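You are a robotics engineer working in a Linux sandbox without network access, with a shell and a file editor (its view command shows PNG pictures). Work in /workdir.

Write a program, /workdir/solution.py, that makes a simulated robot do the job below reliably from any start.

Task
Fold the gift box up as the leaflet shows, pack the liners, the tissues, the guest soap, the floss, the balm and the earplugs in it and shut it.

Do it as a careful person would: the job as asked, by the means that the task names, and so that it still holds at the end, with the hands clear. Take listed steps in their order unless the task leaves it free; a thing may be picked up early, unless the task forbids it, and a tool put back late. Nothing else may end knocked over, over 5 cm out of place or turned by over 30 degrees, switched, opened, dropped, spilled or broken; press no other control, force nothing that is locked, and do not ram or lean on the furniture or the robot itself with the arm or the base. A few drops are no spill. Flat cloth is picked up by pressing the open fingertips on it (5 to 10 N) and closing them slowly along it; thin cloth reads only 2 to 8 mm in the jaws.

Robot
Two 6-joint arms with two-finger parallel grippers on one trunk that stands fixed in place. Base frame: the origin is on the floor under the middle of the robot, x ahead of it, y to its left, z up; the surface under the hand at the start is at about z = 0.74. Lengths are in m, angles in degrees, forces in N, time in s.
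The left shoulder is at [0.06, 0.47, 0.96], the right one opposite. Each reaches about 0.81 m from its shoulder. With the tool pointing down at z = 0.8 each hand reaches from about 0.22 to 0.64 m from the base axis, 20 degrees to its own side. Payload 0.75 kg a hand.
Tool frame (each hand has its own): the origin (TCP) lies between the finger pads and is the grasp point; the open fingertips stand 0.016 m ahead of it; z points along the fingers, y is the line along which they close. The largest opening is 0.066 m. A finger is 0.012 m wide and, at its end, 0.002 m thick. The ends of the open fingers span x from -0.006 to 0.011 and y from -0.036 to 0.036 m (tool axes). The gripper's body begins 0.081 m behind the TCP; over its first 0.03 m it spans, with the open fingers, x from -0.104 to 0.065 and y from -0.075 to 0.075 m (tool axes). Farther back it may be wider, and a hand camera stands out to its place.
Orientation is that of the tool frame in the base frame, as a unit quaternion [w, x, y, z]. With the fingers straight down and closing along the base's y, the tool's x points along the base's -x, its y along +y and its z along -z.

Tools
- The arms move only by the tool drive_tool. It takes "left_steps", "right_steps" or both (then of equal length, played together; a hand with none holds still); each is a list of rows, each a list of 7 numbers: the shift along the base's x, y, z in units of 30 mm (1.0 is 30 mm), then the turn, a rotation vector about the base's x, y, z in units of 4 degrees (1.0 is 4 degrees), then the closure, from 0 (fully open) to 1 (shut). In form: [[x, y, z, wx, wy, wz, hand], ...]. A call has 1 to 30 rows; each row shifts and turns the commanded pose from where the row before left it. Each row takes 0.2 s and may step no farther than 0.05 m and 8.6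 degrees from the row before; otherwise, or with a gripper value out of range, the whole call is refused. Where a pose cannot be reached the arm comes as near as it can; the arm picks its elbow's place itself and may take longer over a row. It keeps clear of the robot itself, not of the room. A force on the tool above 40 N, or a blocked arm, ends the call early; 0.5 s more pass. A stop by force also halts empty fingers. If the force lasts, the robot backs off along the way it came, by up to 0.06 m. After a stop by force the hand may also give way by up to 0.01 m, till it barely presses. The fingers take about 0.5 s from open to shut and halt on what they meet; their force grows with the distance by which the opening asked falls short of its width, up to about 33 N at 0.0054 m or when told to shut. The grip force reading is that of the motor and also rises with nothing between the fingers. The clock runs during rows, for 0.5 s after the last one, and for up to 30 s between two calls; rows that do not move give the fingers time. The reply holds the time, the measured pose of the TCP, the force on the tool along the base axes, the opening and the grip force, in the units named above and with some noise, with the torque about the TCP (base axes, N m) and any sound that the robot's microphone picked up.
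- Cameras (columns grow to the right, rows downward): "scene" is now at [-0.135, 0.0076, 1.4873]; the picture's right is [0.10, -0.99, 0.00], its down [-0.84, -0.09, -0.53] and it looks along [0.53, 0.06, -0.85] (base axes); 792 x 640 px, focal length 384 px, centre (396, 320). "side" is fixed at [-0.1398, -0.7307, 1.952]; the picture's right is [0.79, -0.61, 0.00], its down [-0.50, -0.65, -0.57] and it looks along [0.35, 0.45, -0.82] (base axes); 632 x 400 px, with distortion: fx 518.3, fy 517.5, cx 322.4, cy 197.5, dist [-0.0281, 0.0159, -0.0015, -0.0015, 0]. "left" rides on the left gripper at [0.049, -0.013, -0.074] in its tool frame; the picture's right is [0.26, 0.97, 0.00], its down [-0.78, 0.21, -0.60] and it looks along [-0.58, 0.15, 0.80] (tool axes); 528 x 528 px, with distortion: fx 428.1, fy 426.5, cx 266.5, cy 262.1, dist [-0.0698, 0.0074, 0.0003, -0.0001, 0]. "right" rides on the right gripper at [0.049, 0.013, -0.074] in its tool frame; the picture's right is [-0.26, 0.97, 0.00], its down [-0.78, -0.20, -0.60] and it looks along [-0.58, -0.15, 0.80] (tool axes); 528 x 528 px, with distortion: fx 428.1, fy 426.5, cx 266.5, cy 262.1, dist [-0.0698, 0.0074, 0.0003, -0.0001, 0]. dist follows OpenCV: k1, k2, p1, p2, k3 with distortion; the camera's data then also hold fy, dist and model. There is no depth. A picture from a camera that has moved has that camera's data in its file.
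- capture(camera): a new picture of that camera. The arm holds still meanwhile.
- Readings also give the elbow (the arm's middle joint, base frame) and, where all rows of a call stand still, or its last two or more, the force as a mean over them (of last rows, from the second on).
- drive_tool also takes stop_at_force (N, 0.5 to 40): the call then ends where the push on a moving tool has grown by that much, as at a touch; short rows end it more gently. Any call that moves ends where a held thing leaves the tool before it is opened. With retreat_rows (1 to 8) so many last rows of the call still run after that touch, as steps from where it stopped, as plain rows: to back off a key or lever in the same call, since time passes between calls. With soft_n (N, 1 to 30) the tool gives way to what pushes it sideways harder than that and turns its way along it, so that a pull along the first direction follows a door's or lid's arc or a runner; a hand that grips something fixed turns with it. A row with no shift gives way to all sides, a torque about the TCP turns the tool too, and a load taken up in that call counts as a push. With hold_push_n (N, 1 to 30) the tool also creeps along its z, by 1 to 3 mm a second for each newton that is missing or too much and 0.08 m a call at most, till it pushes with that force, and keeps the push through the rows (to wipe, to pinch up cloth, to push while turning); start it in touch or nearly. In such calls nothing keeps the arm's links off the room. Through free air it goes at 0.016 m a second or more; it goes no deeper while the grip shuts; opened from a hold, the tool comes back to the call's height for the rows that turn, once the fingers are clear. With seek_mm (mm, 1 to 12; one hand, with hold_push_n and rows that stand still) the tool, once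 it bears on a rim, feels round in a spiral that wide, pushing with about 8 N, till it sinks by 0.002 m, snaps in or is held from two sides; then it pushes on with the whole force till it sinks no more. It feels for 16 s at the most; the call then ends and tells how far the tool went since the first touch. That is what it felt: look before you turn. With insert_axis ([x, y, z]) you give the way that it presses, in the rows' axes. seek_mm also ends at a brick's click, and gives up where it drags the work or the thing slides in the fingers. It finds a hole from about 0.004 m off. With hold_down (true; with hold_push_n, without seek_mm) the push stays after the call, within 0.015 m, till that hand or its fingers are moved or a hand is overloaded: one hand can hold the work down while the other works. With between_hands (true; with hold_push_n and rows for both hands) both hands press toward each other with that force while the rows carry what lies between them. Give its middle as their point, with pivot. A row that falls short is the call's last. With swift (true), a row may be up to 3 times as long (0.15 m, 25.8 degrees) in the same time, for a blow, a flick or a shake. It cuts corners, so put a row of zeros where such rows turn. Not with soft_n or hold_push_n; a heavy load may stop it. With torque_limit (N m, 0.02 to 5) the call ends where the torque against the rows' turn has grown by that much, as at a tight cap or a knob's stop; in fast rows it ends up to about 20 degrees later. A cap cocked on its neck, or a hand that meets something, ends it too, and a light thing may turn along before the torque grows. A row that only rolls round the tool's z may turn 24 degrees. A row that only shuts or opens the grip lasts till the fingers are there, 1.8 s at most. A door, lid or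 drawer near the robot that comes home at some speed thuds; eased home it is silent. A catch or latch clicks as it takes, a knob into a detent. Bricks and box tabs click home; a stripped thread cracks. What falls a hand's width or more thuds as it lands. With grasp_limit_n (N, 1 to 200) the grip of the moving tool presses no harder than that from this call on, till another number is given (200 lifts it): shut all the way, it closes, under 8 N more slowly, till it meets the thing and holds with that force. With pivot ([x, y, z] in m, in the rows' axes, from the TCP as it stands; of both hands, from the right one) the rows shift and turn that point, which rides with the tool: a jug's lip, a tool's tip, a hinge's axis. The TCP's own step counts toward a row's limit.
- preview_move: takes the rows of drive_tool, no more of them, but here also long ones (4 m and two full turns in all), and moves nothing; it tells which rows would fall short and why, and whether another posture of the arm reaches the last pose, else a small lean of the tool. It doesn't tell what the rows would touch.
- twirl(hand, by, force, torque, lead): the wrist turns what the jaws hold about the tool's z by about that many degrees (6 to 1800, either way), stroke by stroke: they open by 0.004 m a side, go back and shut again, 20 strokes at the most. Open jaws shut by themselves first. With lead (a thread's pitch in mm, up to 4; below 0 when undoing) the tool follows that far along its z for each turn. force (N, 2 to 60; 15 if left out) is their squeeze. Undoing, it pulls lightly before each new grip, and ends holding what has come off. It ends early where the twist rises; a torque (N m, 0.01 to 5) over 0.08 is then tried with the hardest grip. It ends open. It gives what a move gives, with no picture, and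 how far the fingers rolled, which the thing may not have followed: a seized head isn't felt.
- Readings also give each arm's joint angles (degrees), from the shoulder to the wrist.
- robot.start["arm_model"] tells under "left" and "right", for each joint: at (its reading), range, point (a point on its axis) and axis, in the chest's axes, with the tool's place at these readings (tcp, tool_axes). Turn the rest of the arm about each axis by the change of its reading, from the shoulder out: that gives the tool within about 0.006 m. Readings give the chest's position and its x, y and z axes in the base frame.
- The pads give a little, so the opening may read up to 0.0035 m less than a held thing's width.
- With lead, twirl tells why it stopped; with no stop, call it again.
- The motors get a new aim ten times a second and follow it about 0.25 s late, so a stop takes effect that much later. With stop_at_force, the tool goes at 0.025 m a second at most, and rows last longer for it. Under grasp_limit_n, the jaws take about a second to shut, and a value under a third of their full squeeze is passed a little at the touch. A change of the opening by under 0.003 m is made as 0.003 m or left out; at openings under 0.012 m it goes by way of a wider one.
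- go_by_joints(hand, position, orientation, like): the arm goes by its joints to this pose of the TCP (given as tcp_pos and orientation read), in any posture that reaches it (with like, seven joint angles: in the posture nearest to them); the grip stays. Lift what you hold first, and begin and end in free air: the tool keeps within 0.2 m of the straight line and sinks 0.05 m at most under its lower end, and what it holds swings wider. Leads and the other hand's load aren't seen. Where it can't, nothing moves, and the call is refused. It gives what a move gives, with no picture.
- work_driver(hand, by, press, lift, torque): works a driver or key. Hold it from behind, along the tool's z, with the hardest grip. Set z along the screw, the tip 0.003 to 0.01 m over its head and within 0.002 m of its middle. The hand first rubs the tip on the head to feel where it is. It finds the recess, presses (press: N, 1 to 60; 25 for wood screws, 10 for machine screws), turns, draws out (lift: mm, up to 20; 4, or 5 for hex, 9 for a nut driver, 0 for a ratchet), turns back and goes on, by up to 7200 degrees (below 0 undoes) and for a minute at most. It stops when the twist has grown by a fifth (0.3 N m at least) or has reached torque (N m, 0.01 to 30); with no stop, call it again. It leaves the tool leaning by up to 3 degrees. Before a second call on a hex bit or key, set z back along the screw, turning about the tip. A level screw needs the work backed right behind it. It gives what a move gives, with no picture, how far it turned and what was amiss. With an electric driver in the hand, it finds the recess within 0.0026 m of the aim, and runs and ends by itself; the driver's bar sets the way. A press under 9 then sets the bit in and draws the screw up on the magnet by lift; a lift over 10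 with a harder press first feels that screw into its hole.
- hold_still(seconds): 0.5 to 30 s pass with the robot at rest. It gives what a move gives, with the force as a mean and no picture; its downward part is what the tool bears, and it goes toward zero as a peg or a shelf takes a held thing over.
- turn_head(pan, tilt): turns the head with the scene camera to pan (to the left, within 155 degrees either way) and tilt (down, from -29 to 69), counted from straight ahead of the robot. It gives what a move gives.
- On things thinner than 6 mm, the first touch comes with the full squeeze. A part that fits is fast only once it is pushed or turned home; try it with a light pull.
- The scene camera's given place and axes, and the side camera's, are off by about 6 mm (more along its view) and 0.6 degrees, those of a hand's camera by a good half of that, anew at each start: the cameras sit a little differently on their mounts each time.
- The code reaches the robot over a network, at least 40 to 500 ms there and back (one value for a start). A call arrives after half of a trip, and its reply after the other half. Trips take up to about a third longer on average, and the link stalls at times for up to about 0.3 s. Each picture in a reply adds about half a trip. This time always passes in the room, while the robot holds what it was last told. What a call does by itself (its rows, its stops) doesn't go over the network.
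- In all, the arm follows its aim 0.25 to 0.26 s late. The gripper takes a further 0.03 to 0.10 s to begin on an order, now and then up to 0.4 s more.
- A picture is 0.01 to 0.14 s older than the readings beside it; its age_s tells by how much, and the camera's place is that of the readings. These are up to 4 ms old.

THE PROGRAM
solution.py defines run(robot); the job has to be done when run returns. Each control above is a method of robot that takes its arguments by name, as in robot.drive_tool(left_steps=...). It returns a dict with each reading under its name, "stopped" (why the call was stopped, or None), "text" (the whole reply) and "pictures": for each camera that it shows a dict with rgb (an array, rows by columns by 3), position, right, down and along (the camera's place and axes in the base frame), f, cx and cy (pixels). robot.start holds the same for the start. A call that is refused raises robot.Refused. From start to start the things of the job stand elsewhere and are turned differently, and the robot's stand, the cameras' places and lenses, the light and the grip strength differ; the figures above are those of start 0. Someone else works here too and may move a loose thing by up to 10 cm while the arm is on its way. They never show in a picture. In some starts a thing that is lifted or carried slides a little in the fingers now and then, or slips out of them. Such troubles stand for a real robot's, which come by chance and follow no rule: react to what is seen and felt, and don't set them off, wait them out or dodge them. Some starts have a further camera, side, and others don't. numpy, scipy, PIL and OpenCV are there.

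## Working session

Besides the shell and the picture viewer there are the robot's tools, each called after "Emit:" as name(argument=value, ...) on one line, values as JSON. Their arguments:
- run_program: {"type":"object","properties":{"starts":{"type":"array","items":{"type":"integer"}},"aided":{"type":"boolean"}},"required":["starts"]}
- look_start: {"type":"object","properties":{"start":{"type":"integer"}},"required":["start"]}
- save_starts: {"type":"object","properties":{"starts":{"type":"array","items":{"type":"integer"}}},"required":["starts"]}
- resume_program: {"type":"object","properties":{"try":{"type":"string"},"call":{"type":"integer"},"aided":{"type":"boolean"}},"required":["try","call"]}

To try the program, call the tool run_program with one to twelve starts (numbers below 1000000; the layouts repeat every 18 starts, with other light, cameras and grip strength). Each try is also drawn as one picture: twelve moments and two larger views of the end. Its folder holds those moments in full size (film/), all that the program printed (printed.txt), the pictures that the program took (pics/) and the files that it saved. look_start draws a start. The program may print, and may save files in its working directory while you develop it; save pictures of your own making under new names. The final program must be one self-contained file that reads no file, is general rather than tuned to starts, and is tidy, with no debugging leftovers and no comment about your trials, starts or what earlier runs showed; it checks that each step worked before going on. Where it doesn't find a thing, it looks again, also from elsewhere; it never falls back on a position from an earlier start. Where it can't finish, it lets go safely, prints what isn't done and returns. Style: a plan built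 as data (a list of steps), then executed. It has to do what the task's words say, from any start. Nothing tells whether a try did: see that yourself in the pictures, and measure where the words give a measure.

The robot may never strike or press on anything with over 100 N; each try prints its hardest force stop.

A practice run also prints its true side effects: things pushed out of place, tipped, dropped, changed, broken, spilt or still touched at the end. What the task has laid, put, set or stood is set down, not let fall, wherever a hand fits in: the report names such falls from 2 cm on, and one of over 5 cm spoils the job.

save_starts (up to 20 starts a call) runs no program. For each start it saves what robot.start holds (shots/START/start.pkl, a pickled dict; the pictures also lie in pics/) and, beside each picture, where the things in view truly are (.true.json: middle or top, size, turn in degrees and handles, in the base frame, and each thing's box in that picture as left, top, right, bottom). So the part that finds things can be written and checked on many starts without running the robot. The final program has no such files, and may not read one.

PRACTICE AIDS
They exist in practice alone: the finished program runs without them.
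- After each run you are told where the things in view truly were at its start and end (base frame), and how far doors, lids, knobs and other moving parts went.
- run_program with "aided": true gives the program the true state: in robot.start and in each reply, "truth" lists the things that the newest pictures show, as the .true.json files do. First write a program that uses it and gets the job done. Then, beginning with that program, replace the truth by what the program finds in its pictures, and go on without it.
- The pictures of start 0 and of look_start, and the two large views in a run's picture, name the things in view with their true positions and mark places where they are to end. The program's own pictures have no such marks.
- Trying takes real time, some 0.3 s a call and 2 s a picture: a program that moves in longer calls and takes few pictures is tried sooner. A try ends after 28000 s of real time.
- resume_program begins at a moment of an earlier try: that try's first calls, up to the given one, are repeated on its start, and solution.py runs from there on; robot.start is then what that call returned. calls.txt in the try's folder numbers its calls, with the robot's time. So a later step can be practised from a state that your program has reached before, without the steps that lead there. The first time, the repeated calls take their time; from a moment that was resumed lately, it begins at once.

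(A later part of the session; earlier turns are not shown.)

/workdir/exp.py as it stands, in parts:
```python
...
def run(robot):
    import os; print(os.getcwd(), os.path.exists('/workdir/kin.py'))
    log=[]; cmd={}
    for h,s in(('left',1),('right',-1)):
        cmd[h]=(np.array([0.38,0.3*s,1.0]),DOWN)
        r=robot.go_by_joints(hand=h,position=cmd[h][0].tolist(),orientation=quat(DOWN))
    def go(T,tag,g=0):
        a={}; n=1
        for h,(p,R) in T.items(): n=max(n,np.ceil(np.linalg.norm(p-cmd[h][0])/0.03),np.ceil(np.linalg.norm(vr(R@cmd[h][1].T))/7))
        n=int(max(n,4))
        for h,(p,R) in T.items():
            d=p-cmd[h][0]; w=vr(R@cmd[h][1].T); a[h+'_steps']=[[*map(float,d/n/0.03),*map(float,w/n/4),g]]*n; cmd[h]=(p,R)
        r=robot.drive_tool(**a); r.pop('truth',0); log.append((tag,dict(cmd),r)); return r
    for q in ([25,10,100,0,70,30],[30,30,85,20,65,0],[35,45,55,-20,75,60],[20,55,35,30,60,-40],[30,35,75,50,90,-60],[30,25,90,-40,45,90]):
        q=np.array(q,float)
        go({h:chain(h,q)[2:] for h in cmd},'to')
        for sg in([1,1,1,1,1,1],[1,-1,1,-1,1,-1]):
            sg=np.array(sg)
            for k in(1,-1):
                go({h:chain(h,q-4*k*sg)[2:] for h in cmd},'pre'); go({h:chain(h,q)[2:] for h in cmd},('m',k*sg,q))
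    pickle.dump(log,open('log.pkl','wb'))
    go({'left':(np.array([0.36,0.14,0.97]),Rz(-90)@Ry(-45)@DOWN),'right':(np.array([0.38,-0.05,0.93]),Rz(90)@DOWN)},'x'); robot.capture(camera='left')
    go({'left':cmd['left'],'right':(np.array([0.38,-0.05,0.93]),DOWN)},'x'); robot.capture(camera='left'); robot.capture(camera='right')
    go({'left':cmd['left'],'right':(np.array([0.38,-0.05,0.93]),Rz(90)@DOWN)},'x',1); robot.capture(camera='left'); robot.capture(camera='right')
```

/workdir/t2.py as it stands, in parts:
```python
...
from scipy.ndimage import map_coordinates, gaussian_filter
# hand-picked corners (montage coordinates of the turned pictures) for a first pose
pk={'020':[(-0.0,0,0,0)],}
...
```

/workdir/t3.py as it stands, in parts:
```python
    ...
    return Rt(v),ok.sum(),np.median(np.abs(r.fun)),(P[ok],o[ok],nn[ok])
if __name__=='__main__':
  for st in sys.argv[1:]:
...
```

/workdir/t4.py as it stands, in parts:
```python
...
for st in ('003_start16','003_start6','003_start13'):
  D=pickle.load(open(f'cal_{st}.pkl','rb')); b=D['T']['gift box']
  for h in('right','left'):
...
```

```bash
cd /workdir; mkdir -p src; cat > src/a_geometry.py <<'E'
import cv2
import numpy as np
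from scipy.ndimage import gaussian_filter, map_coordinates
from scipy.optimize import least_squares
from scipy.spatial.transform import Rotation

# ---------------------------------------------------------------- geometry

MM = 1e-3
TABLE = 0.74
UP = np.array([0.0, 0.0, 1.0])
DOWN = np.diag([-1.0, 1.0, -1.0])


class Trouble(Exception):
    """A step did not work and could not be put right."""


def unit(v):
    v = np.asarray(v, float)
    return v / (np.linalg.norm(v, axis=-1, keepdims=True) + 1e-12)


def turn(axis, degrees):
    """Rotation matrix about a unit axis."""
    x, y, z = axis
    c, s = np.cos(np.radians(degrees)), np.sin(np.radians(degrees))
    k = 1 - c
    return np.array([[c + x * x * k, x * y * k - z * s, x * z * k + y * s],
                     [x * y * k + z * s, c + y * y * k, y * z * k - x * s],
                     [x * z * k - y * s, y * z * k + x * s, c + z * z * k]])


def rot_x(degrees):
    return turn((1, 0, 0), degrees)


def rot_y(degrees):
    return turn((0, 1, 0), degrees)


def rot_z(degrees):
    return turn((0, 0, 1), degrees)


def from_vector(degrees):
    size = float(np.linalg.norm(degrees))
    return turn(np.asarray(degrees) / size, size) if size > 1e-12 else np.eye(3)


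def to_vector(matrix):
    return Rotation.from_matrix(matrix).as_rotvec(degrees=True)


def wrap(degrees, period=360.0):
    return (degrees + period / 2) % period - period / 2


class Pose:
    """A frame: its origin p and its axes, the columns of R."""

    def __init__(self, p=(0, 0, 0), R=None):
        self.p = np.array(p, float)
        self.R = np.eye(3) if R is None else np.array(R, float)

    def __matmul__(self, other):
        return Pose(self.p + self.R @ other.p, self.R @ other.R)

    def __call__(self, points):
        return np.asarray(points, float) @ self.R.T + self.p

    def inverse(self):
        return Pose(-self.R.T @ self.p, self.R.T)

    def shifted(self, by):
        return Pose(self.p + by, self.R)

    def toward(self, other, share):
        swing = to_vector(other.R @ self.R.T)
        return Pose(self.p + share * (other.p - self.p), from_vector(share * swing) @ self.R)

    def gap(self, other):
        """Distance and angle to another frame."""
        return np.linalg.norm(other.p - self.p), np.linalg.norm(to_vector(other.R @ self.R.T))


def about(point, axis, degrees):
    """The motion that turns about a line."""
    R = turn(axis, degrees)
    return Pose(np.asarray(point) - R @ point, R)


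def on_table(x, y, yaw):
    return Pose((x, y, TABLE), rot_z(yaw))


def yaw_of(pose):
    return np.degrees(np.arctan2(pose.R[1, 0], pose.R[0, 0]))

E
cat > src/b_arms.py <<'E'

# -------------------------------------------------------------------- arms

UPPER_ARM = np.array([0.0596, 0.0, 0.3])
FOREARM, WRIST_TO_TCP = 0.3, 0.1998
JOINT_RANGE = np.array([[-175, 175], [-104, 70], [2, 178], [-175, 175], [-105, 126], [-175, 175]])
SAG = np.array([0.0, 0.21, 0.09, 1.1, 0.9, 0.0])           # degrees per N m of gravity load
FRICTION = np.array([0.19, 0.38, 0.42, 0.22, 0.28, 0.2])   # dead band in degrees, unloaded
FRICTION_PER_LOAD = np.array([0.0, 0.12, 0.0, 0.0, 0.0, 0.0])
FLEX = np.array([0.0, 0.0, 0.0, 0.25, 0.3, 0.0])           # unread bending, degrees per N m
OPENING = 0.066
FINGERTIP = np.array([2.6, 33.1, 16.5]) * MM               # middle of an open finger's end


class Arm:
    """One arm's kinematics, the errors of its readings, and what it was last told."""

    def __init__(self, name):
        self.name = name
        self.side = s = 1 if name == 'left' else -1
        self.shoulder = np.array([0.06, 0.47 * s, 0.96])
        axes = [[0.2558 * s, 0.9667, 0], [-0.7755, 0.2052 * s, -0.597], [-0.5771, 0.1526 * s, 0.8023]]
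        self.drawn_mount = Pose((0.0485, -0.0129 * s, -0.0741), Rotation.from_matrix(np.transpose(axes)).as_matrix())
        self.errors = np.zeros(12)      # joint offsets (degrees), camera turn (degrees), camera shift (mm)
        self.joints = np.zeros(6)       # as last read
        self.told = Pose()              # the commanded pose, in the robot's own terms
        self.aim = Pose()               # where the tool is truly meant to be
        self.trim = np.zeros(3)         # added to the aim against what the servos leave over
        self.meant = np.zeros(6)        # joint angles that the last command was to bring about
        self.drift = np.zeros(6)        # the way each joint last moved
        self.closure = 0.0
        self.gap = OPENING
        self.force = np.zeros(3)

    def chain(self, q):
        """Points on the joints' axes, the axes, and the tool's pose."""
        s = self.side
        R = rot_z(-s * q[0])
        axes = [np.array([0, 0, -s]), R[:, 1], R[:, 1]]
        R = R @ rot_y(q[1])
        elbow = self.shoulder + R @ UPPER_ARM
        R = R @ rot_y(q[2])
        wrist = elbow + FOREARM * R[:, 2]
        axes.append(-s * R[:, 2])
        R = R @ rot_z(-s * q[3])
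        axes.append(R[:, 1])
        R = R @ rot_y(q[4]) @ rot_z(-s * q[5])
        axes.append(-s * R[:, 2])
        points = np.array([self.shoulder, self.shoulder, elbow, wrist, wrist, wrist])
        return points, np.array(axes), Pose(wrist + WRIST_TO_TCP * R[:, 2], R)

    def forward(self, q):
        return self.chain(q)[2]

    def inverse(self, pose):
        """Elbow-up joint angles for a pose; a pose out of reach gives the stretched arm."""
        s = self.side
        w = pose.p - WRIST_TO_TCP * pose.R[:, 2] - self.shoulder
        a, b = np.linalg.norm(UPPER_ARM), FOREARM
        d = min(np.linalg.norm(w), a + b - 1e-6)
        heading = np.degrees(np.arctan2(w[1], w[0]))
        upper = np.arctan2(np.hypot(w[0], w[1]), w[2]) - np.arccos((a * a + d * d - b * b) / (2 * a * d))
        fore = np.degrees(upper + np.pi - np.arccos((a * a + b * b - d * d) / (2 * a * b)))
        lift = np.degrees(upper - np.arctan2(UPPER_ARM[0], UPPER_ARM[2]))
        M = (rot_z(heading) @ rot_y(fore)).T @ pose.R
        roll = np.degrees(np.arctan2(M[1, 2], M[0, 2]))
        bend = np.degrees(np.arccos(np.clip(M[2, 2], -1, 1)))
        spin = np.degrees(np.arctan2(M[2, 1], -M[2, 0]))
        return np.array([-s * heading, lift, fore - lift, -s * roll, bend, -s * spin])

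    def slack(self, pose):
        """How much farther the arm could stretch at this pose."""
        wrist = pose.p - WRIST_TO_TCP * pose.R[:, 2]
        return np.linalg.norm(UPPER_ARM) + FOREARM - np.linalg.norm(wrist - self.shoulder)

    def loads(self, q):
        """Gravity's torque on each joint."""
        points, axes, tool = self.chain(q)
        shoulder, elbow, wrist = points[1], points[2], points[3]
        places = np.array([0.3 * shoulder + 0.7 * elbow, 0.65 * elbow + 0.35 * wrist, 0.15 * elbow + 0.85 * wrist,
                           wrist + 0.05 * tool.R[:, 2], wrist + 0.115 * tool.R[:, 2]])
        weights = 9.81 * np.array([0.79, 0.32, 0.41, 0.115, 0.55])
        torques = np.zeros(6)
        for j in range(1, 6):
            lever = weights[j - 1:] @ (places[j - 1:] - points[j])
            torques[j] = axes[j][1] * lever[0] - axes[j][0] * lever[1]
        return torques

    def true_pose(self, q, errors=None):
        errors = self.errors if errors is None else errors
        return self.forward(q + errors[:6] + FLEX * self.loads(q))

    def mount(self, errors=None):
        errors = self.errors if errors is None else errors
        return Pose(self.drawn_mount.p + errors[9:] * MM, from_vector(errors[6:9]) @ self.drawn_mount.R)

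    def joints_for(self, pose):
        """The readings at which the tool truly has this pose."""
        q = self.inverse(pose)
        return q - self.errors[:6] - FLEX * self.loads(q)

    def reaches(self, pose, margin=3.0):
        q = self.joints_for(pose)
        inside = np.all(q > JOINT_RANGE[:, 0] + margin) and np.all(q < JOINT_RANGE[:, 1] - margin)
        return bool(inside and self.slack(pose) > 0.004 and q[2] > 20 and q[4] > 8)

    @property
    def pose(self):
        return self.true_pose(self.joints)

    def command_for(self, pose, rest=False):
        """The command that brings the tool to a pose against sag and friction."""
        q = self.joints_for(pose.shifted(self.trim))
        moves = np.abs(q - self.meant) > 0.03
        self.drift = np.zeros(6) if rest else np.where(moves, np.sign(q - self.meant), self.drift)
        self.meant = np.where(moves, q, self.meant)
        load = self.loads(q)
        return self.forward(q + self.drift * (FRICTION + FRICTION_PER_LOAD * np.abs(load)) - SAG * load)

    def read(self, reply):
        w, x, y, z = reply[self.name + '_orientation']
        pose = Pose(reply[self.name + '_tcp_pos'], Rotation.from_quat([x, y, z, w]).as_matrix())
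        self.joints = self.refined(np.delete(np.array(reply[self.name + '_joint angles'], float), 2), pose)
        self.gap = reply[self.name + '_finger_gap']
        self.force = np.array(reply[self.name + '_wrist_force'], float)

    def refined(self, q, pose):
        """Joint angles near q that give the tool's reading, which has more digits than theirs."""
        for _ in range(2):
            points, axes, tool = self.chain(q)
            jacobian = np.vstack([np.cross(axes, tool.p - points).T * np.pi / 180 / MM, axes.T * 2])
            miss = np.r_[(pose.p - tool.p) / MM, to_vector(pose.R @ tool.R.T) * 2]
            q = q + np.linalg.solve(jacobian.T @ jacobian + 0.01 * np.eye(6), jacobian.T @ miss)
        return q


def stroke(start, end, step=0.03, swing=6.5):
    """Poses along a straight move, one a row, without the first."""
    distance, angle = start.gap(end)
    count = max(1, int(np.ceil(distance / step - 1e-9)), int(np.ceil(angle / swing - 1e-9)))
    return [start.toward(end, (i + 1) / count) for i in range(count)]


class Body:
    """Moves both arms through true poses."""

    def __init__(self, robot):
        self.robot = robot
        self.arms = {name: Arm(name) for name in ('left', 'right')}
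        self.left, self.right = self.arms['left'], self.arms['right']
        self.reply = None
        self.take(robot.start)

    def take(self, reply):
        self.reply = reply
        for arm in self.arms.values():
            arm.read(reply)
        return reply

    def send_to(self, arm, pose):
        """A move by the joints, after which the commanded pose is known exactly."""
        x, y, z, w = Rotation.from_matrix(pose.R).as_quat()
        self.take(self.robot.go_by_joints(hand=arm.name, position=[float(v) for v in pose.p],
                                          orientation=[float(v) for v in (w, x, y, z)]))
        arm.told = pose
        self.start_afresh(arm)

    @staticmethod
    def start_afresh(arm):
        arm.aim, arm.meant = arm.pose, arm.joints.copy()
        arm.trim, arm.drift = np.zeros(3), np.zeros(6)

    def play(self, tracks, **options):
        """Runs each arm through its list of (pose, closure); a shorter list waits at its end."""
        tracks = {arm: list(track) for arm, track in tracks.items() if len(track)}
        for begin in range(0, max(len(track) for track in tracks.values())):
            pass
        rows = {arm: [] for arm in tracks}
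        for i in range(max(len(track) for track in tracks.values())):
            steps = {}
            for arm, track in tracks.items():
                arm.aim, arm.closure = track[min(i, len(track) - 1)]
                steps[arm] = arm.command_for(arm.aim, rest=i > len(track) + 2)
            count = max(len(stroke(arm.told, steps[arm], 0.048, 8.4)) for arm in tracks)
            for arm, command in steps.items():
                shift = (command.p - arm.told.p) / 0.03 / count
                swing = to_vector(command.R @ arm.told.R.T) / 4 / count
                rows[arm] += [[*map(float, shift), *map(float, swing), float(arm.closure)]] * count
                arm.told = command
        total = len(next(iter(rows.values())))
        for begin in range(0, total, 30):
            steps = {arm.name + '_steps': rows[arm][begin:begin + 30] for arm in rows}
            reply = self.take(self.robot.drive_tool(**steps, **options))
            if reply['stopped']:
                for arm in rows:
                    arm.told = arm.forward(arm.joints)
                    self.start_afresh(arm)
                raise Trouble('an arm was stopped: ' + str(reply['stopped']))

    def track(self, arm, poses, closure=None, step=0.03, swing=6.5):
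        closure = arm.closure if closure is None else closure
        track, last = [], arm.aim
        for pose in poses:
            track += [(between, closure) for between in stroke(last, pose, step, swing)]
            last = pose
        return track

    def move(self, arm, *poses, closure=None, step=0.03, swing=6.5):
        self.play({arm: self.track(arm, poses, closure, step, swing)})

    def settle(self, arm, tolerance=0.7 * MM, tries=4):
        """Trims the command till the tool, in free air, is where it is meant to be."""
        for _ in range(tries):
            miss = arm.aim.p - arm.pose.p
            if np.linalg.norm(miss) < tolerance:
                break
            arm.trim = np.clip(arm.trim + 0.8 * miss, -0.012, 0.012)
            self.move(arm, arm.aim)
        return np.linalg.norm(arm.aim.p - arm.pose.p)

E
cat > src/c_box.py <<'E'

# ----------------------------------------------------------------- the box
# Box frame: origin on the table under the floor's middle, y toward the front wall, z up.
# Side +1 is the one at +x. Outlines are those of the flat blank, in mm.

CARD = 1.5 * MM
HALF_WIDTH, HALF_DEPTH, HEIGHT = 101.5 * MM, 76.5 * MM, 51 * MM


def mirrored(half):
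    return half + [(-x, y) for x, y in half[::-1]]


def make_panels():
    """Each panel's parent, a point on its crease, the crease's axis, and its outline."""
    panels = {
        'floor': (None, (0, 0), (1, 0), mirrored([(101.5, -76.5), (101.5, 76.5)])),
        'front': ('floor', (0, 76.5), (1, 0), mirrored([(103, 76.5), (103, 126.8)])),
        'rim': ('front', (0, 126.8), (1, 0), mirrored([(99, 126.8), (99, 133.3)])),
        'inner': ('rim', (0, 133.3), (1, 0), mirrored([(99, 133.3), (96.1, 182.3), (73.5, 182.3), (72, 185.3),
                                                       (40, 185.3), (38.5, 182.3)])),
        'back': ('floor', (0, -76.5), (-1, 0), mirrored([(102.5, -127), (102.5, -76.5)])),
        'lid': ('back', (0, -127), (-1, 0), mirrored([(98, -270.5), (98, -127)])),
        'flap': ('lid', (0, -270.5), (-1, 0), mirrored([(80.8, -312.3), (93, -270.5)])),
    }
    for s, sign in ((1, '+'), (-1, '-')):
        def half(outline):
            return [(s * x, y) for x, y in outline][::s]
        panels['side' + sign] = ('floor', (s * 101.5, 0), (0, -s), half([(101.5, -73.5), (152, -73.5), (152, 73.5), (101.5, 73.5)]))
        panels['front ear' + sign] = ('side' + sign, (0, 73.5), (1, 0),
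                                      half([(105, 73.5), (150.1, 73.5), (150.1, 113.7), (140, 133.8), (105, 133.8)]))
        panels['back ear' + sign] = ('side' + sign, (0, -73.5), (-1, 0),
                                     half([(105, -131), (140, -131), (150.1, -111), (150.1, -73.5), (105, -73.5)]))
        panels['wing' + sign] = ('lid', (s * 98, 0), (0, -s), half([(98, -263), (139.5, -247.2), (139.5, -180), (133, -164),
                                                                    (123, -149), (111, -138.5), (98, -133)]))
    return {name: (parent, np.array([*point, 0]) * MM + UP * CARD / 2, np.array([*axis, 0.0]),
                   np.c_[np.array(outline) * MM, np.full(len(outline), CARD / 2)])
            for name, (parent, point, axis, outline) in panels.items()}


PANELS = make_panels()
SLOTS = [np.array([(37.7, 68.3), (37.7, 72.8), (74.4, 72.8), (74.4, 68.3)])[::s] * [s * MM, MM] for s in (1, -1)]


class Box:
    """Where the box lies and how far each crease is folded."""

    def __init__(self, pose, folds=None):
        self.pose = pose
        self.folds = {name: 0.0 for name in PANELS}
        self.folds.update(folds or {})

    def changed(self, folds):
        return Box(self.pose, {**self.folds, **folds})

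    def frames(self):
        """For each panel, the motion from the flat blank's coordinates to the base frame."""
        frames = {}
        for name, (parent, point, axis, _) in PANELS.items():
            frames[name] = frames[parent] @ about(point, axis, self.folds[name]) if parent else self.pose
        return frames


def flat_mask(resolution, margin=0.04):
    """The flat blank as a picture from above, and the box coordinates of its first pixel."""
    corner = np.array([-0.152, -0.313]) - margin
    size = np.ceil((np.array([0.304, 0.499]) + 2 * margin) / resolution).astype(int)
    mask = np.zeros(size[::-1], np.uint8)
    for _, _, _, outline in PANELS.values():
        cv2.fillPoly(mask, [np.round((outline[:, :2] - corner) / resolution * 16).astype(np.int32)], 1, shift=4)
    return mask, corner


def flat_edges():
    """Points along the flat blank's cut edges, with their outward normals."""
    mask, corner = flat_mask(0.5 * MM)
    points, normals = [], []
    for outline in [panel[3][:, :2] for panel in PANELS.values()] + SLOTS:
        for a, b in zip(outline, np.roll(outline, -1, 0)):
            length = np.linalg.norm(b - a)
            normal = unit([b[1] - a[1], a[0] - b[0]])
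            for along in np.arange(3 * MM, length - 2.9 * MM, 5 * MM):
                point = a + unit(b - a) * along
                column, row = np.round((point + 5 * MM * normal - corner) / (0.5 * MM)).astype(int)
                if not mask[row, column] or any(outline is slot for slot in SLOTS):
                    points.append([*point, CARD])
                    normals.append([*normal, 0])
    return np.array(points), np.array(normals)


FLAT_EDGES = flat_edges()

E
cat > src/d_sight.py <<'E'

# ------------------------------------------------------------------- sight

class Picture:
    """A camera's picture with its lens and its pose."""

    def __init__(self, data):
        self.rgb = np.asarray(data['rgb'])[..., :3].astype(np.float32)
        self.height, self.width = self.rgb.shape[:2]
        self.focal = np.array([data['f'], data.get('fy', data['f'])], float)
        self.centre = np.array([data['cx'], data['cy']], float)
        self.dist = np.array(data.get('dist', np.zeros(5)), float)
        axes = np.transpose([data['right'], data['down'], data['along']])
        self.given = self.pose = Pose(data['position'], Rotation.from_matrix(axes).as_matrix())
        self.arm = self.joints = None
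        soft = gaussian_filter(self.rgb, (0.6, 0.6, 0))
        self.bright = soft.max(2)
        self.red = 300 * (soft[..., 0] - soft[..., 1]) / (soft.sum(2) + 60)

    def project(self, points, pose=None):
        pose = pose or self.pose
        q = (np.asarray(points) - pose.p) @ pose.R
        depth = np.maximum(q[..., 2], 1e-3)
        x, y = np.clip(q[..., 0] / depth, -1.6, 1.6), np.clip(q[..., 1] / depth, -1.6, 1.6)
        k1, k2, p1, p2, k3 = self.dist
        r2 = x * x + y * y
        scale = 1 + r2 * (k1 + r2 * (k2 + r2 * k3))
        bent = np.stack([x * scale + 2 * p1 * x * y + p2 * (r2 + 2 * x * x),
                         y * scale + p1 * (r2 + 2 * y * y) + 2 * p2 * x * y], -1)
        return bent * self.focal + self.centre

    def on_plane(self, pixels, height):
        """Where the pixels' rays meet a level plane."""
        matrix = np.array([[self.focal[0], 0, self.centre[0]], [0, self.focal[1], self.centre[1]], [0, 0, 1]])
        flat = cv2.undistortPoints(np.asarray(pixels, float).reshape(-1, 1, 2), matrix, self.dist).reshape(-1, 2)
        rays = np.c_[flat, np.ones(len(flat))] @ self.pose.R.T
        return self.pose.p + rays * ((height - self.pose.p[2]) / np.minimum(rays[:, 2:], -1e-3))

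    def shows(self, pixels, margin=3):
        return np.all((pixels > margin) & (pixels < [self.width - 1 - margin, self.height - 1 - margin]), -1)

    def card_masks(self):
        """Pixels of the card's colour, and dark ones (the robot), behind which anything may be."""
        level = np.percentile(self.bright, 85)
        dark = cv2.morphologyEx((self.bright < 0.42 * level).astype(np.uint8), cv2.MORPH_OPEN, np.ones((5, 5)))
        red, green, blue = np.moveaxis(gaussian_filter(self.rgb, (1, 1, 0)), 2, 0)
        card = (self.red > 9) & (blue - green > -0.55 * (red - green)) & (dark == 0)
        return card, dark > 0


def sample(image, pixels, order=1):
    return map_coordinates(image, [pixels[..., 1], pixels[..., 0]], order=order, mode='nearest')


def find_steps(image, pixels, normals, reach, blind=None):
    """The steepest fall of an image along each normal: where it is and how steep."""
    offsets = np.arange(-reach - 1, reach + 1.01, 0.25)
    probes = pixels[:, None] + normals[:, None] * offsets[None, :, None]
    values = sample(image, probes)
    fall = values[:, :-4] - values[:, 4:]
    if blind is not None:
        fall = fall * (sample(blind, probes[:, 2:-2], 0) == 0)
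    best, peak = fall.argmax(1), fall.max(1)
    near = np.abs(np.arange(fall.shape[1]) - best[:, None]) < 8
    weight = np.clip(fall - 0.6 * peak[:, None], 0, None) * near
    shift = weight @ offsets[2:-2] / (weight.sum(1) + 1e-9)
    return pixels + normals * shift[:, None], peak


def search_blank(picture):
    """The flat blank's pose by trying its outline at every turn and place on the table, and the match."""
    cell = 4 * MM
    xs, ys = np.arange(-0.15, 1.0, cell), np.arange(-0.95, 0.7, cell)
    grid = np.stack([*np.meshgrid(xs, ys), np.full((len(ys), len(xs)), TABLE)], -1)
    pixels = picture.project(grid)
    card, dark = picture.card_masks()
    evidence = sample(np.where(card, 1.0, np.where(dark, 0.0, -1.0)), pixels) * picture.shows(pixels)
    mask, corner = flat_mask(cell, 0.025)
    shape = mask - 0.5 * (cv2.dilate(mask, np.ones((11, 11), np.uint8)) - mask)
    half, best = 92, (-np.inf, None)
    for yaw in np.arange(-180, 180, 3.0):
        R = rot_z(yaw)[:2, :2]
        template = cv2.warpAffine(shape.astype(np.float32), np.c_[R, R @ corner / cell + half], (2 * half + 1,) * 2)
        scores = cv2.matchTemplate(evidence.astype(np.float32), template, cv2.TM_CCORR)
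        _, score, _, (column, row) = cv2.minMaxLoc(scores)
        if score > best[0]:
            best = (score, on_table(xs[column + half], ys[row + half], yaw))
    return best[1], best[0] / mask.sum()


def match_flat(picture, blank, reaches):
    """Fits the camera's pose to the flat blank's edges. Gives the matches and their typical miss in pixels."""
    points, normals = FLAT_EDGES
    start = blank.inverse() @ picture.pose
    blind = cv2.dilate(picture.card_masks()[1].astype(np.uint8), np.ones((7, 7), np.uint8))
    change = np.zeros(6)

    def camera(v):
        return Pose(start.p + v[3:] * MM, from_vector(v[:3]) @ start.R)

    for reach in reaches:
        pixels = picture.project(points, camera(change))
        across = unit(picture.project(points + 1e-4 * normals, camera(change)) - pixels)
        found, peak = find_steps(picture.red, pixels, across, reach, blind)
        good = picture.shows(pixels, 5) & (peak > 3.5)
        if good.sum() < 25:
            return None, np.inf
        matches = points[good], found[good], across[good]

        def misses(v):
            return np.r_[edge_misses(picture, camera(v), matches), v[:3] * reach * 0.04, v[3:] * reach * 0.012]

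        change = least_squares(misses, change, loss='cauchy', f_scale=max(0.3, reach / 5), max_nfev=15).x
    return matches, np.median(np.abs(edge_misses(picture, camera(change), matches)))


def edge_misses(picture, camera, matches):
    points, found, across = matches
    return np.sum((picture.project(points, camera) - found) * across, 1)


def finger_edges():
    """Points on the open fingers' outline as a hand's camera sees it, with the outline's direction."""
    points, directions = [], []
    for s in (1, -1):
        far, near = np.array([-2.16, s * 33.14, 16.6]), np.array([7.36, s * 33.1, 16.4])
        outer = np.array([7.36, s * 36.96, 16.4])
        far_edge, outer_edge = np.array([-0.371, s * 0.105, -1]), np.array([0.201, s * 0.433, -1])
        points += [far + far_edge * t for t in np.linspace(3, 30, 10)]
        points += [far + (near - far) * t for t in np.linspace(0.15, 0.85, 8)]
        points += [outer + outer_edge * t for t in np.linspace(3, 14, 8)]
        directions += [s * far_edge] * 10 + [s * (far - near)] * 8 + [-s * outer_edge] * 8
    return np.array(points) * MM, unit(directions) * MM


def match_fingers(arm, pictures):
    """Finds the open fingers, the only thing that is dark in all of a hand's pictures."""
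    picture, brightest = pictures[0], np.max([p.bright for p in pictures], 0)
    points, directions = finger_edges()
    errors = arm.errors.copy()
    for reach in (40, 25, 12, 6, 3):
        pixels = picture.project(points, arm.mount(errors))
        along = unit(picture.project(points + 0.1 * directions, arm.mount(errors)) - pixels)
        across = np.c_[along[:, 1], -along[:, 0]]
        found, peak = find_steps(-np.minimum(brightest, 0.6 * np.percentile(brightest, 70)), pixels, across, reach)
        good = picture.shows(pixels) & (peak > 10)
        matches = points[good], found[good], across[good]

        def misses(shift):
            return np.r_[edge_misses(picture, arm.mount(np.r_[errors[:9], shift]), matches), 0.05 * shift]

        errors[9:] = least_squares(misses, errors[9:], loss='cauchy', f_scale=max(0.5, reach / 4)).x
    return matches


ERROR_SPREAD = np.array([1.2, 0.7, 0.8, 3.5, 2.0, 2.5, 0.25, 0.25, 0.25, 4.0, 4.0, 4.0])


def calibrate(arms, views, blank, fingers):
    """Fits the arms' errors and the blank's pose to all matched hand pictures. Gives the pose and the misses."""
    first = np.array([blank.p[0] / MM, blank.p[1] / MM, yaw_of(blank)])
    bent = [picture.joints + FLEX * picture.arm.loads(picture.joints) for picture, _ in views]

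    def view_misses(x):
        back = on_table(x[0] * MM, x[1] * MM, x[2]).inverse()
        errors = dict(zip(arms, x[3:].reshape(-1, 12)))
        for (picture, matches), q in zip(views, bent):
            arm = picture.arm
            yield edge_misses(picture, back @ arm.forward(q + errors[arm][:6]) @ arm.mount(errors[arm]), matches)

    def misses(x):
        parts = [miss * min(1.0, np.sqrt(40 / len(miss))) for miss in view_misses(x)] + [(x[:3] - first) / [30, 30, 6]]
        for arm, errors in zip(arms, x[3:].reshape(-1, 12)):
            parts.append(errors / ERROR_SPREAD)
            if arm in fingers:
                picture, matches = fingers[arm]
                parts.append(0.7 * edge_misses(picture, arm.mount(errors), matches))
        return np.concatenate(parts)

    x = least_squares(misses, np.r_[first, np.concatenate([arm.errors for arm in arms])], loss='soft_l1', max_nfev=25).x
    for arm, errors in zip(arms, x[3:].reshape(-1, 12)):
        arm.errors = errors
    return on_table(x[0] * MM, x[1] * MM, x[2]), [np.median(np.abs(miss)) for miss in view_misses(x)]

E
cat > t10.py <<'E'
exec(''.join(open(f'src/{n}.py').read() for n in('a_geometry','b_arms','c_box','d_sight')))
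import pickle,json,glob,time
np.set_printoptions(precision=2,suppress=True,linewidth=200)
def truth(i):
    T={}
    for f in glob.glob(f'/workdir/shots/{i}/pics/*.true.json'):
        for t in json.load(open(f))['things']: T[t['name']]=t
    return T
if __name__=='__main__':
  for i in range(18):
    d=pickle.load(open(f'shots/{i}/start.pkl','rb')); b=truth(i)['gift box']; t=time.time()
    p=Picture(d['pictures']['scene']); pose,sc=search_blank(p); m,miss=match_flat(p,pose,(6,3,2))
    print(i,(pose.p-b['centre'])[:2]*1e3,wrap(yaw_of(pose)-b['yaw']-180),round(sc,2),len(m[0]),round(miss,2),round(time.time()-t,1),end=' | ' if i%2==0 else '\n')
  for st in('16','6','13'):
    D=pickle.load(open(f'runs/003_start{st}/calib.pkl','rb')); d=pickle.load(open(f'shots/{st}/start.pkl','rb')); blank,_=search_blank(Picture(d['pictures']['scene']))
    arms=[Arm('left'),Arm('right')]; views=[]; fing={}; t=time.time()
    for arm in arms[::-1]:
        for e in [e for e in D['log'] if e['h']==arm.name][:8]:
            p=Picture(e['pic']); p.arm=arm; arm.read(e['r']); p.joints=arm.refined(arm.joints,p.given@arm.drawn_mount.inverse()); p.pose=arm.true_pose(p.joints)@arm.mount()
            n=sum(v[0].arm is arm for v in views)
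            m,miss=match_flat(p,blank,(60,45,30,20,12,6,3,2) if n<2 else (25,12,6,3,2))
            if miss<.4: views.append((p,m)); blank,ms=calibrate(arms,views,blank,fing)
            else: print('bad',miss)
        pics=[v[0] for v in views if v[0].arm is arm]; fing[arm]=(pics[0],match_fingers(arm,pics))
    blank,ms=calibrate(arms,views,blank,fing); b=D['T']['gift box']
    print(st,(blank.p-b['centre'])[:2]*1e3,wrap(yaw_of(blank)-b['yaw']-180),np.array(ms),time.time()-t); print(arms[0].errors,arms[1].errors,[np.median(np.abs(edge_misses(fing[a][0],a.mount(),fing[a][1]))) for a in arms])
E
python3 t10.py
```

```text
0 [ 7. -7.] 0.0 1.09 329 0.09 0.5 | 1 [-11.   0.] -1.0 1.06 294 0.09 0.5
2 [ 8. -6.] 0.0 1.01 273 0.08 0.5 | 3 [  6. -15.] -2.0 1.08 321 0.1 0.5
4 [15.  2.] 1.0 0.92 235 0.1 0.5 | 5 [6. 0.] -1.0 1.0 277 0.09 0.5
6 [-7. -6.] 0.0 1.08 329 0.11 0.5 | 7 [ 1. -1.] 0.0 0.87 220 0.12 0.5
8 [-9.  9.] 0.0 0.97 270 0.09 0.4 | 9 [18. 13.] 1.0 1.0 265 0.13 0.5
10 [ 8. -1.] 0.0 1.08 322 0.1 0.5 | 11 [-2. 15.] -1.0 0.93 262 0.09 0.5
12 [14.  2.] -1.0 1.06 313 0.11 0.5 | 13 [15.  4.] 1.0 1.02 285 0.07 0.5
14 [11.  1.] 0.0 0.95 239 0.09 0.5 | 15 [2. 9.] 1.0 1.03 300 0.11 0.5
16 [19.  0.] -2.0 0.97 246 0.12 0.5 | 17 [8. 6.] -1.0 1.08 325 0.1 0.5
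16 [-4.17 -1.02] -0.7100095574853071 [0.26 0.44 0.29 0.6  0.41 0.36 0.24 0.33 0.47 0.41 0.46 0.58 0.42 0.79 0.81 0.55] 5.392873048782349
[  1.91   0.43   0.12  -5.66  -0.58   0.67  -0.05   0.54   0.29 -11.55  -4.44  -0.07] [ 0.55  0.51 -0.95 -1.35  2.12  4.46 -0.24  0.17  0.03 -5.2  -2.28  5.54] [np.float64(37.51145168886223), np.float64(nan)]
6 [-0.56 -5.72] -1.3816338447934982 [0.41 0.35 0.52 0.26 0.22 0.36 0.38 0.62 0.6  0.28 0.44 0.29 0.25 0.26 0.19 0.36] 5.628402948379517
[-0.17 -0.14  0.03  2.92 -1.78  1.46 -0.2  -0.29 -0.02 -1.01  1.91  2.91] [-0.34  0.08  0.27 -1.91  1.61  5.4   0.11  0.08 -6.76  3.16 -3.62  2.65] [np.float64(nan), np.float64(43.33381183046062)]
13 [ 6.87 -0.86] 0.1406584682070502 [0.19 0.52 0.36 0.2  0.22 0.32 0.47 0.2  0.34 0.2  0.22 0.34 0.3  0.38 0.18 0.19] 4.612152576446533
[ 1.62  0.34 -0.44 -4.03 -1.78 -1.75  0.22  0.29  0.13 -0.75 -2.   -0.98] [ 0.66  0.25 -0.36 -2.17 -1.38  0.32  0.01  0.02  0.   -2.98 -0.33 -0.98] [np.float64(38.22015857804464), np.float64(nan)]
numpy/_core/fromnumeric.py:3860: RuntimeWarning: Mean of empty slice.
  return _methods._mean(a, axis=axis, dtype=dtype,
numpy/_core/_methods.py:144: RuntimeWarning: invalid value encountered in scalar divide
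  ret = ret.dtype.type(ret / rcount)
```

```bash
cd /workdir; sed -i 's/across = np.c_\[along\[:, 1\], -along\[:, 0\]\]/across = np.c_[-along[:, 1], along[:, 0]]/' src/d_sight.py; cat > t11.py <<'E'
from t10 import *
import t10
allv=[]
for st in('16','6','13'):
    D=pickle.load(open(f'runs/003_start{st}/calib.pkl','rb')); d=pickle.load(open(f'shots/{st}/start.pkl','rb')); blank,_=search_blank(Picture(d['pictures']['scene']))
    arms=[Arm('left'),Arm('right')]; views=[]; fing={}; t=time.time()
    for arm in arms[::-1]:
        for k,e in enumerate([e for e in D['log'] if e['h']==arm.name]):
            if st=='6' and arm.name=='right' and k>15: continue
            p=Picture(e['pic']); p.arm=arm; arm.read(e['r']); p.joints=arm.refined(arm.joints,p.given@arm.drawn_mount.inverse()); p.pose=arm.true_pose(p.joints)@arm.mount()
            n=sum(v[0].arm is arm for v in views)
            m,miss=match_flat(p,blank,(60,45,30,20,12,6,3,2) if n<2 else (25,12,6,3,2))
            if miss<.4:
                views.append((p,m))
                if n<5: blank,ms=calibrate(arms,views,blank,fing)
            else: print('bad',miss)
        pics=[v[0] for v in views if v[0].arm is arm][:6]; fing[arm]=(pics[0],match_fingers(arm,pics))
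    blank,ms=calibrate(arms,views,blank,fing); b=D['T']['gift box']
    print(st,(blank.p-b['centre'])[:2]*1e3,wrap(yaw_of(blank)-b['yaw']-180),np.mean(ms),time.time()-t); print(arms[0].errors,arms[1].errors,[np.median(np.abs(edge_misses(fing[a][0],a.mount(),fing[a][1]))) for a in arms])
    for p,m in views: p.rgb=p.red=p.bright=None
    allv.append((arms,views,blank,fing))
# residual per outline point and a shared fit of flex and link lengths
def run(x,out=False):
    R=[];k=9; acc={}
    t10.WRIST_TO_TCP=0.1998+x[6]*MM; t10.FOREARM=.3+x[7]*MM; t10.UPPER_ARM[2]=.3+x[8]*MM
    for arms,views,blank,fing in allv:
        back=on_table(blank.p[0]+x[k]*MM,blank.p[1]+x[k+1]*MM,yaw_of(blank)+x[k+2]).inverse(); k+=3; E={}
        for a in arms: E[a]=a.errors+x[k:k+12]; k+=12; R+=[E[a]/ERROR_SPREAD,.7*edge_misses(fing[a][0],a.mount(E[a]),fing[a][1])]
        for p,m in views:
            a=p.arm
            if not hasattr(p,'g'): p.g=a.loads(p.joints)
            cam=back@a.forward(p.joints+E[a][:6]+x[:6]*p.g)@a.mount(E[a]); r=edge_misses(p,cam,m); R.append(r*min(1,np.sqrt(40/len(r))))
            if out:
                for pt,rr in zip(m[0],r): acc.setdefault((round(abs(pt[0])*1e3,1),round(pt[1]*1e3,1)),[]).append(-rr*np.linalg.norm(pt-cam.p)/428*1e3)
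    return acc if out else np.concatenate(R+[x[:9]*.3])
x0=np.zeros(9+3*27); x0[:6]=FLEX; print(np.median(np.abs(run(x0))))
r=least_squares(run,x0,loss='soft_l1',max_nfev=8); print(np.median(np.abs(r.fun)),r.x[:9],r.x[9:12],r.x[36:39],r.x[63:66])
print(' '.join('%d,%d:%.1f'%(*k,np.median(v)) for k,v in sorted(run(r.x,1).items(),key=lambda kv:kv[0][::-1]) if len(v)>4 and abs(np.median(v))>.25))
E
python3 t11.py
```

```text
16 [-7.32  2.44] -0.513134126799315 0.6683484370181714 10.758259773254395
[ 2.16  0.47  0.12 -5.81 -0.04 -0.5   0.29 -0.14 -1.15 -7.97 -3.34  0.64] [ 1.11  0.44 -0.95 -1.34  2.03  4.8  -0.31  0.15 -0.03 -5.52 -2.44  6.37] [np.float64(1.8028501303641407), np.float64(0.6335950680819505)]
6 [-0.12 -5.93] -1.34297446347108 0.42435173515920693 7.519282102584839
[-0.2  -0.2   0.08  2.9  -1.86  1.79 -0.28 -0.2   0.24 -1.41  1.28  2.98] [-0.42  0.08  0.22 -1.87  1.66 -1.34  0.01  0.02 -0.18  2.    1.57  3.15] [np.float64(0.39078500910753566), np.float64(0.45935495720636066)]
13 [ 6.51 -0.61] 0.14541487653255558 0.3590417239878637 8.475739002227783
[ 1.62  0.28 -0.33 -4.13 -1.85 -1.99  0.31  0.27 -0.09 -0.26 -2.39 -0.76] [ 0.74  0.36 -0.48 -2.18 -1.31  0.37 -0.04  0.1   0.02 -3.66 -0.54 -1.2 ] [np.float64(0.2230716123062627), np.float64(0.4728187532298717)]
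0.23511366675366482
0.2308243356561584 [ 0.   -0.02  0.04  0.23  0.25 -0.    0.31  0.69  0.7 ] [ 1.91 -0.18 -0.01] [ 1.55 -0.28 -0.02] [ 1.76 -0.06 -0.01]
12,-312:0.3 67,-312:0.3 72,-312:0.3 77,-312:0.4 81,-309:0.3 82,-307:0.4 85,-297:-0.4 88,-287:-0.4 88,-285:-0.4 90,-280:-0.3 90,-278:-0.7 91,-275:-0.7 92,-273:-1.3 98,-265:-0.4 98,-262:-0.6 105,-260:0.4 110,-258:0.3 114,-256:0.5 119,-254:0.6 124,-253:0.3 128,-251:0.4 132,-250:-0.4 133,-249:0.4 136,-248:-0.3 139,-243:0.3 139,-233:-0.3 139,-228:-0.4 139,-203:-0.3 139,-198:-0.3 139,-193:-0.3 134,-168:-0.4 134,-166:-0.6 131,-161:-0.6 130,-159:-0.4 128,-157:-0.3 120,-147:0.5 120,-147:0.4 117,-143:1.3 117,-143:1.1 113,-140:1.9 113,-140:1.6 108,-137:1.8 105,-136:2.5 100,-134:2.3 98,-132:1.7 123,-131:0.3 128,-131:0.3 133,-131:0.4 98,-130:1.3 105,-128:0.9 150,-76:-0.3 104,-73:1.2 40,68:0.5 41,68:0.5 45,68:0.4 46,68:0.4 50,68:0.4 51,68:0.4 55,68:0.5 56,68:0.4 60,68:0.4 61,68:0.4 65,68:0.5 66,68:0.4 70,68:0.5 71,68:0.4 40,72:0.6 41,72:0.5 45,72:0.6 46,72:0.5 50,72:0.6 51,72:0.5 55,72:0.6 56,72:0.5 60,72:0.5 61,72:0.5 65,72:0.5 66,72:0.4 70,72:0.6 71,72:0.6 104,73:1.7 100,126:1.4 105,130:0.7 108,133:0.4 113,133:0.4 118,133:0.4 122,133:0.3 123,133:0.5 127,133:0.3 128,133:0.4 133,133:0.4
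```

```bash
cd /workdir; python3 - <<'E'
s=open('src/c_box.py').read()
s=s.replace("""(139.5, -180), (133, -164),
                                                                    (123, -149), (111, -138.5), (98, -133)]""","""(139.5, -180), (131.5, -162.5),
                                                                    (122, -147), (112, -137.3), (98, -131.5)]""")
open('src/c_box.py','w').write(s)
s=open('src/d_sight.py').read()
a=s.index("    errors = arm.errors.copy()\n    for reach in (40"); b=s.index("        good = picture.shows(pixels) & (peak > 10)")
s=s[:a]+'''    darkness = -np.minimum(brightest, 0.6 * np.percentile(brightest, 70))
    errors = arm.errors.copy()

    def outline(errors):
        pixels = picture.project(points, arm.mount(errors))
        along = unit(picture.project(points + 0.1 * directions, arm.mount(errors)) - pixels)
        return pixels, np.c_[-along[:, 1], along[:, 0]]

    shifts = np.stack(np.meshgrid(*[np.arange(-12, 12.1, 1.0)] * 3), -1).reshape(-1, 3)
    errors[9:] = 0
    across = outline(errors)[1]
    tried = picture.project(points[None] - shifts[:, None] * MM, arm.mount(errors))
    errors[9:] = shifts[np.argmax((sample(darkness, tried - 4 * across) - sample(darkness, tried + 4 * across)).sum(1))]
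    for reach in (7, 4, 3):
        pixels, across = outline(errors)
        found, peak = find_steps(darkness, pixels, across, reach)
'''+s[b:]
open('src/d_sight.py','w').write(s)
E
sed -i '/^# residual per/,$d' t11.py; python3 t11.py
```

```text
16 [-7.33  2.46] -0.5151604658705367 0.6620884468149745 10.928036451339722
[ 2.15  0.47  0.12 -5.81 -0.04 -0.53  0.29 -0.14 -1.18 -8.01 -3.38  0.63] [ 1.11  0.44 -0.95 -1.34  2.02  4.8  -0.31  0.15 -0.03 -5.53 -2.44  6.4 ] [np.float64(1.8416274968337503), np.float64(0.6392323300183325)]
6 [-0.1 -5.9] -1.3410189036170266 0.4196158930307596 7.773345470428467
[-0.2  -0.2   0.09  2.9  -1.86  1.8  -0.29 -0.19  0.24 -1.43  1.28  2.98] [-0.42  0.09  0.22 -1.87  1.66 -1.34  0.01  0.03 -0.18  1.99  1.56  3.16] [np.float64(0.34908744750591114), np.float64(0.45879169754067073)]
13 [ 6.43 -0.57] 0.15999629759886602 0.3668333340166336 8.39711618423462
[ 1.62  0.29 -0.34 -4.12 -1.82 -1.97  0.33  0.25 -0.07 -0.22 -2.32 -0.7 ] [ 0.75  0.35 -0.47 -2.18 -1.31  0.38 -0.04  0.1   0.01 -3.68 -0.56 -1.2 ] [np.float64(0.22271215395815047), np.float64(0.4366801049251381)]
```

```bash
cd /workdir; cat >> t11.py <<'E'
    if st=='16':
        print(np.array(ms)); a=arms[0]; print(edge_misses(fing[a][0],a.mount(),fing[a][1]))
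        good=[v for v,m in zip(views,ms) if m<1.5]
        for k in range(2):
            blank,ms=calibrate(arms,good,blank,{}); print(np.array(ms),arms[0].errors,arms[1].errors,(blank.p-b['centre'])[:2]*1e3)
        print(edge_misses(fing[a][0],a.mount(),fing[a][1]))
        break
E
python3 t11.py
```

```text
16 [-7.33  2.46] -0.5151604658705367 0.6620884468149745 10.798828601837158
[ 2.15  0.47  0.12 -5.81 -0.04 -0.53  0.29 -0.14 -1.18 -8.01 -3.38  0.63] [ 1.11  0.44 -0.95 -1.34  2.02  4.8  -0.31  0.15 -0.03 -5.53 -2.44  6.4 ] [np.float64(1.8416274968337503), np.float64(0.6392323300183325)]
[0.51 0.79 0.81 0.62 1.1  0.38 0.27 0.2  0.65 0.35 1.28 0.38 0.61 0.43 0.77 1.14 0.44 0.43 0.57 0.55 0.59 0.38 0.43 0.32 0.83 0.62 0.53 0.7  0.64 1.01 0.99 1.17 0.3  0.76 0.33 0.97 0.58 0.73 0.73
 0.84 1.25 0.44 1.01 0.7 ]
[-1.78 -1.84 -1.85 -1.84 -1.84 -1.9  -2.02 -1.94 -1.82 -1.55 -1.74 -1.69 -1.86 -1.8  -2.19 -2.13 -2.2  -2.22  1.25  1.28  1.3   1.15  1.13  0.83  0.64  0.61  0.94  1.04  0.68  0.61  0.59  0.59  0.31
 -0.01 -0.07 -0.32  3.29  3.1   3.36  3.73  3.48  3.92  3.75  4.03  5.95  6.12  6.31  6.55  6.73  6.86  6.94  7.12]
[0.42 0.65 0.8  0.87 0.84 0.23 0.5  0.43 0.44 0.32 1.16 0.44 0.5  0.38 0.87 1.09 0.46 0.3  1.04 0.39 0.56 0.42 0.32 0.37 0.89 0.37 0.53 0.6  0.7  1.19 1.   0.57 0.29 1.02 0.32 0.81 0.65 0.8  0.56
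 0.86 1.23 0.44 1.13 0.84] [ 2.15  0.43  0.21 -5.8  -0.11  0.7   0.12 -0.07  0.   -8.16 -3.49  0.51] [ 1.08  0.32 -0.8  -1.34  1.96  4.78 -0.16  0.01  0.02 -4.86 -1.64  7.24] [-7.29  2.3 ]
[0.42 0.65 0.8  0.87 0.84 0.23 0.5  0.43 0.44 0.32 1.16 0.44 0.5  0.38 0.87 1.09 0.46 0.3  1.04 0.39 0.56 0.42 0.32 0.37 0.89 0.37 0.53 0.6  0.7  1.19 1.   0.57 0.29 1.02 0.32 0.81 0.65 0.8  0.56
 0.86 1.23 0.44 1.13 0.84] [ 2.15  0.43  0.21 -5.8  -0.11  0.7   0.12 -0.07  0.   -8.16 -3.49  0.51] [ 1.08  0.32 -0.8  -1.34  1.96  4.78 -0.16  0.01  0.02 -4.86 -1.64  7.24] [-7.29  2.3 ]
[-6.98 -7.27 -7.51 -7.74 -7.98 -8.29 -8.69 -8.88 -9.04 -9.05 -3.87 -3.76 -3.86 -3.74 -4.06 -3.94 -3.94 -3.89  6.87  7.05  7.23  7.22  7.36  7.22  7.2   7.34  4.82  5.15  5.03  5.21  5.45  5.72  5.72
  5.7   5.94  6.01  6.44  6.18  6.36  6.66  6.33  6.7   6.45  6.66  3.34  3.41  3.49  3.61  3.67  3.68  3.64  3.69]
```

```bash
cd /workdir; sed -i "/^    if st=='16':/,\$d" t11.py; cat >> t11.py <<'E'
pickle.dump(allv,open('allv.pkl','wb'))
E
python3 t11.py >/dev/null; cat > t12.py <<'E'
from t10 import *
import t10
allv=pickle.load(open('allv.pkl','rb'))
for (arms,views,blank,fing),st in zip(allv,(16,6,13)):
  b=truth(st)['gift box']
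  for p,m in views: p.g=p.arm.loads(p.joints)
  for name,w in(('none',[0,0,0,0]),('base',[4,0,0,0]),('tool',[0,0,4,0]),('links',[0,0,0,4]),('all',[4,1,4,4])):
    W=np.repeat(w,3)
    def run(x,out=False):
        R=[];k=3;V=[]
        back=on_table(blank.p[0]+x[0]*MM,blank.p[1]+x[1]*MM,yaw_of(blank)+x[2]).inverse()
        for a in arms:
            e=a.errors+x[k:k+12]; u=x[k+12:k+24]*W; R+=[e/ERROR_SPREAD,x[k+12:k+24],.7*edge_misses(fing[a][0],a.mount(e),fing[a][1])]; k+=24
            t10.UPPER_ARM[:]=.0596+u[9]*MM,0,.3+u[10]*MM; t10.FOREARM=.3+u[11]*MM
            B=back@Pose(a.shoulder+u[:3]*MM,from_vector(u[3:6]))@Pose(-a.shoulder); M=Pose(u[6:9]*MM)@a.mount(e)
            for p,m in views:
                if p.arm is not a: continue
                r=edge_misses(p,B@a.forward(p.joints+e[:6]+FLEX*p.g)@M,m); R.append(r*min(1,np.sqrt(40/len(r)))); V.append(np.median(np.abs(r)))
            if out: print('     ',e[:6],e[6:9],u[W>0],np.median(np.abs(edge_misses(fing[a][0],a.mount(e),fing[a][1]))).round(2))
        return np.mean(V) if out else np.concatenate(R)
    r=least_squares(run,np.zeros(51),loss='soft_l1',max_nfev=20); print(st,name,round(r.cost),(blank.p-b['centre'])[:2]*1e3+r.x[:2]); 
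    if name in('all','base'): print(run(r.x,1))
E
python3 t12.py
```

```text
16 none 847 [-7.33  2.46]
16 base 474 [-3.1   2.58]
      [ 1.64  0.64  0.29 -5.91 -0.16 -0.17] [ 0.14 -0.24 -0.4 ] [-0.32 -4.22  2.31] 1.02
      [ 0.55  0.26 -0.84 -1.44  2.16  4.54] [-0.13  0.21 -0.22] [ 0.32  4.22 -1.77] 0.18
0.4775467210658874
16 tool 713 [-7.29  2.3 ]
16 links 651 [-2.65  2.24]
16 all 386 [-3.4  3.1]
      [ 1.06  0.1   0.22 -5.83 -0.02  0.06] [ 0.21 -0.31 -0.2 ] [-0.37 -4.67  0.84  0.54 -0.07 -0.66  0.17 -0.24 -0.84 -0.56 -0.81 -0.23] 0.13
      [ 0.26 -0.16 -0.58 -1.48  2.15  4.47] [-0.05  0.11 -0.18] [ 0.37  4.67 -0.81  0.04  0.38  0.18  0.27  0.26  0.38  1.15 -0.67  0.39] 0.16
0.407429645608001
6 none 350 [-0.1 -5.9]
6 base 327 [-1.1  -5.61]
      [-0.09 -0.16  0.05  2.92 -1.89  1.87] [-0.24 -0.19  0.24] [-0.1   1.29  0.35] 0.26
      [-0.24  0.03  0.21 -1.83  1.63 -1.22] [-0.06 -0.01 -0.19] [ 0.1  -1.29 -0.49] 0.48
0.4098369619161922
6 tool 330 [-0.5  -5.74]
6 links 342 [-0.64 -5.64]
6 all 280 [-1.31 -5.04]
      [-0.12 -0.17 -0.05  2.86 -1.89  1.71] [-0.23 -0.22  0.15] [ 0.03  0.85  0.71  0.    0.31  0.08  0.32  0.28 -0.16 -0.78  0.18 -0.53] 0.19
      [-0.08  0.08  0.14 -1.76  1.68 -1.06] [ 0.01  0.   -0.26] [-0.03 -0.85 -0.05 -0.22 -0.18 -0.06 -0.04  0.51 -0.16 -0.1   0.38  0.02] 0.32
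0.3563763987690142
13 none 322 [ 6.43 -0.57]
13 base 315 [ 7.1  -0.45]
      [ 1.53  0.29 -0.3  -4.13 -1.83 -1.98] [ 0.31  0.24 -0.04] [-0.24 -0.61  0.18] 0.26
      [ 0.69  0.44 -0.49 -2.2  -1.33  0.31] [-0.01  0.12 -0.  ] [0.24 0.61 0.51] 0.34
0.3535313513249379
13 tool 314 [ 6.42 -0.51]
13 links 317 [ 7.14 -0.6 ]
13 all 301 [ 5.96 -0.97]
      [ 0.96  0.04 -0.11 -4.15 -1.85 -2.04] [ 0.3   0.25 -0.06] [-0.25 -1.25  0.16  0.01  0.14 -0.61 -0.01  0.08  0.06  0.7  -0.3  -0.29] 0.25
      [ 0.4  -0.14 -0.27 -2.17 -1.36  0.36] [-0.01  0.02 -0.03] [ 0.25  1.25  1.11 -0.32  0.27  0.27  0.42  0.09  0.19  0.14 -0.89 -0.36] 0.22
0.3279640308385279
```

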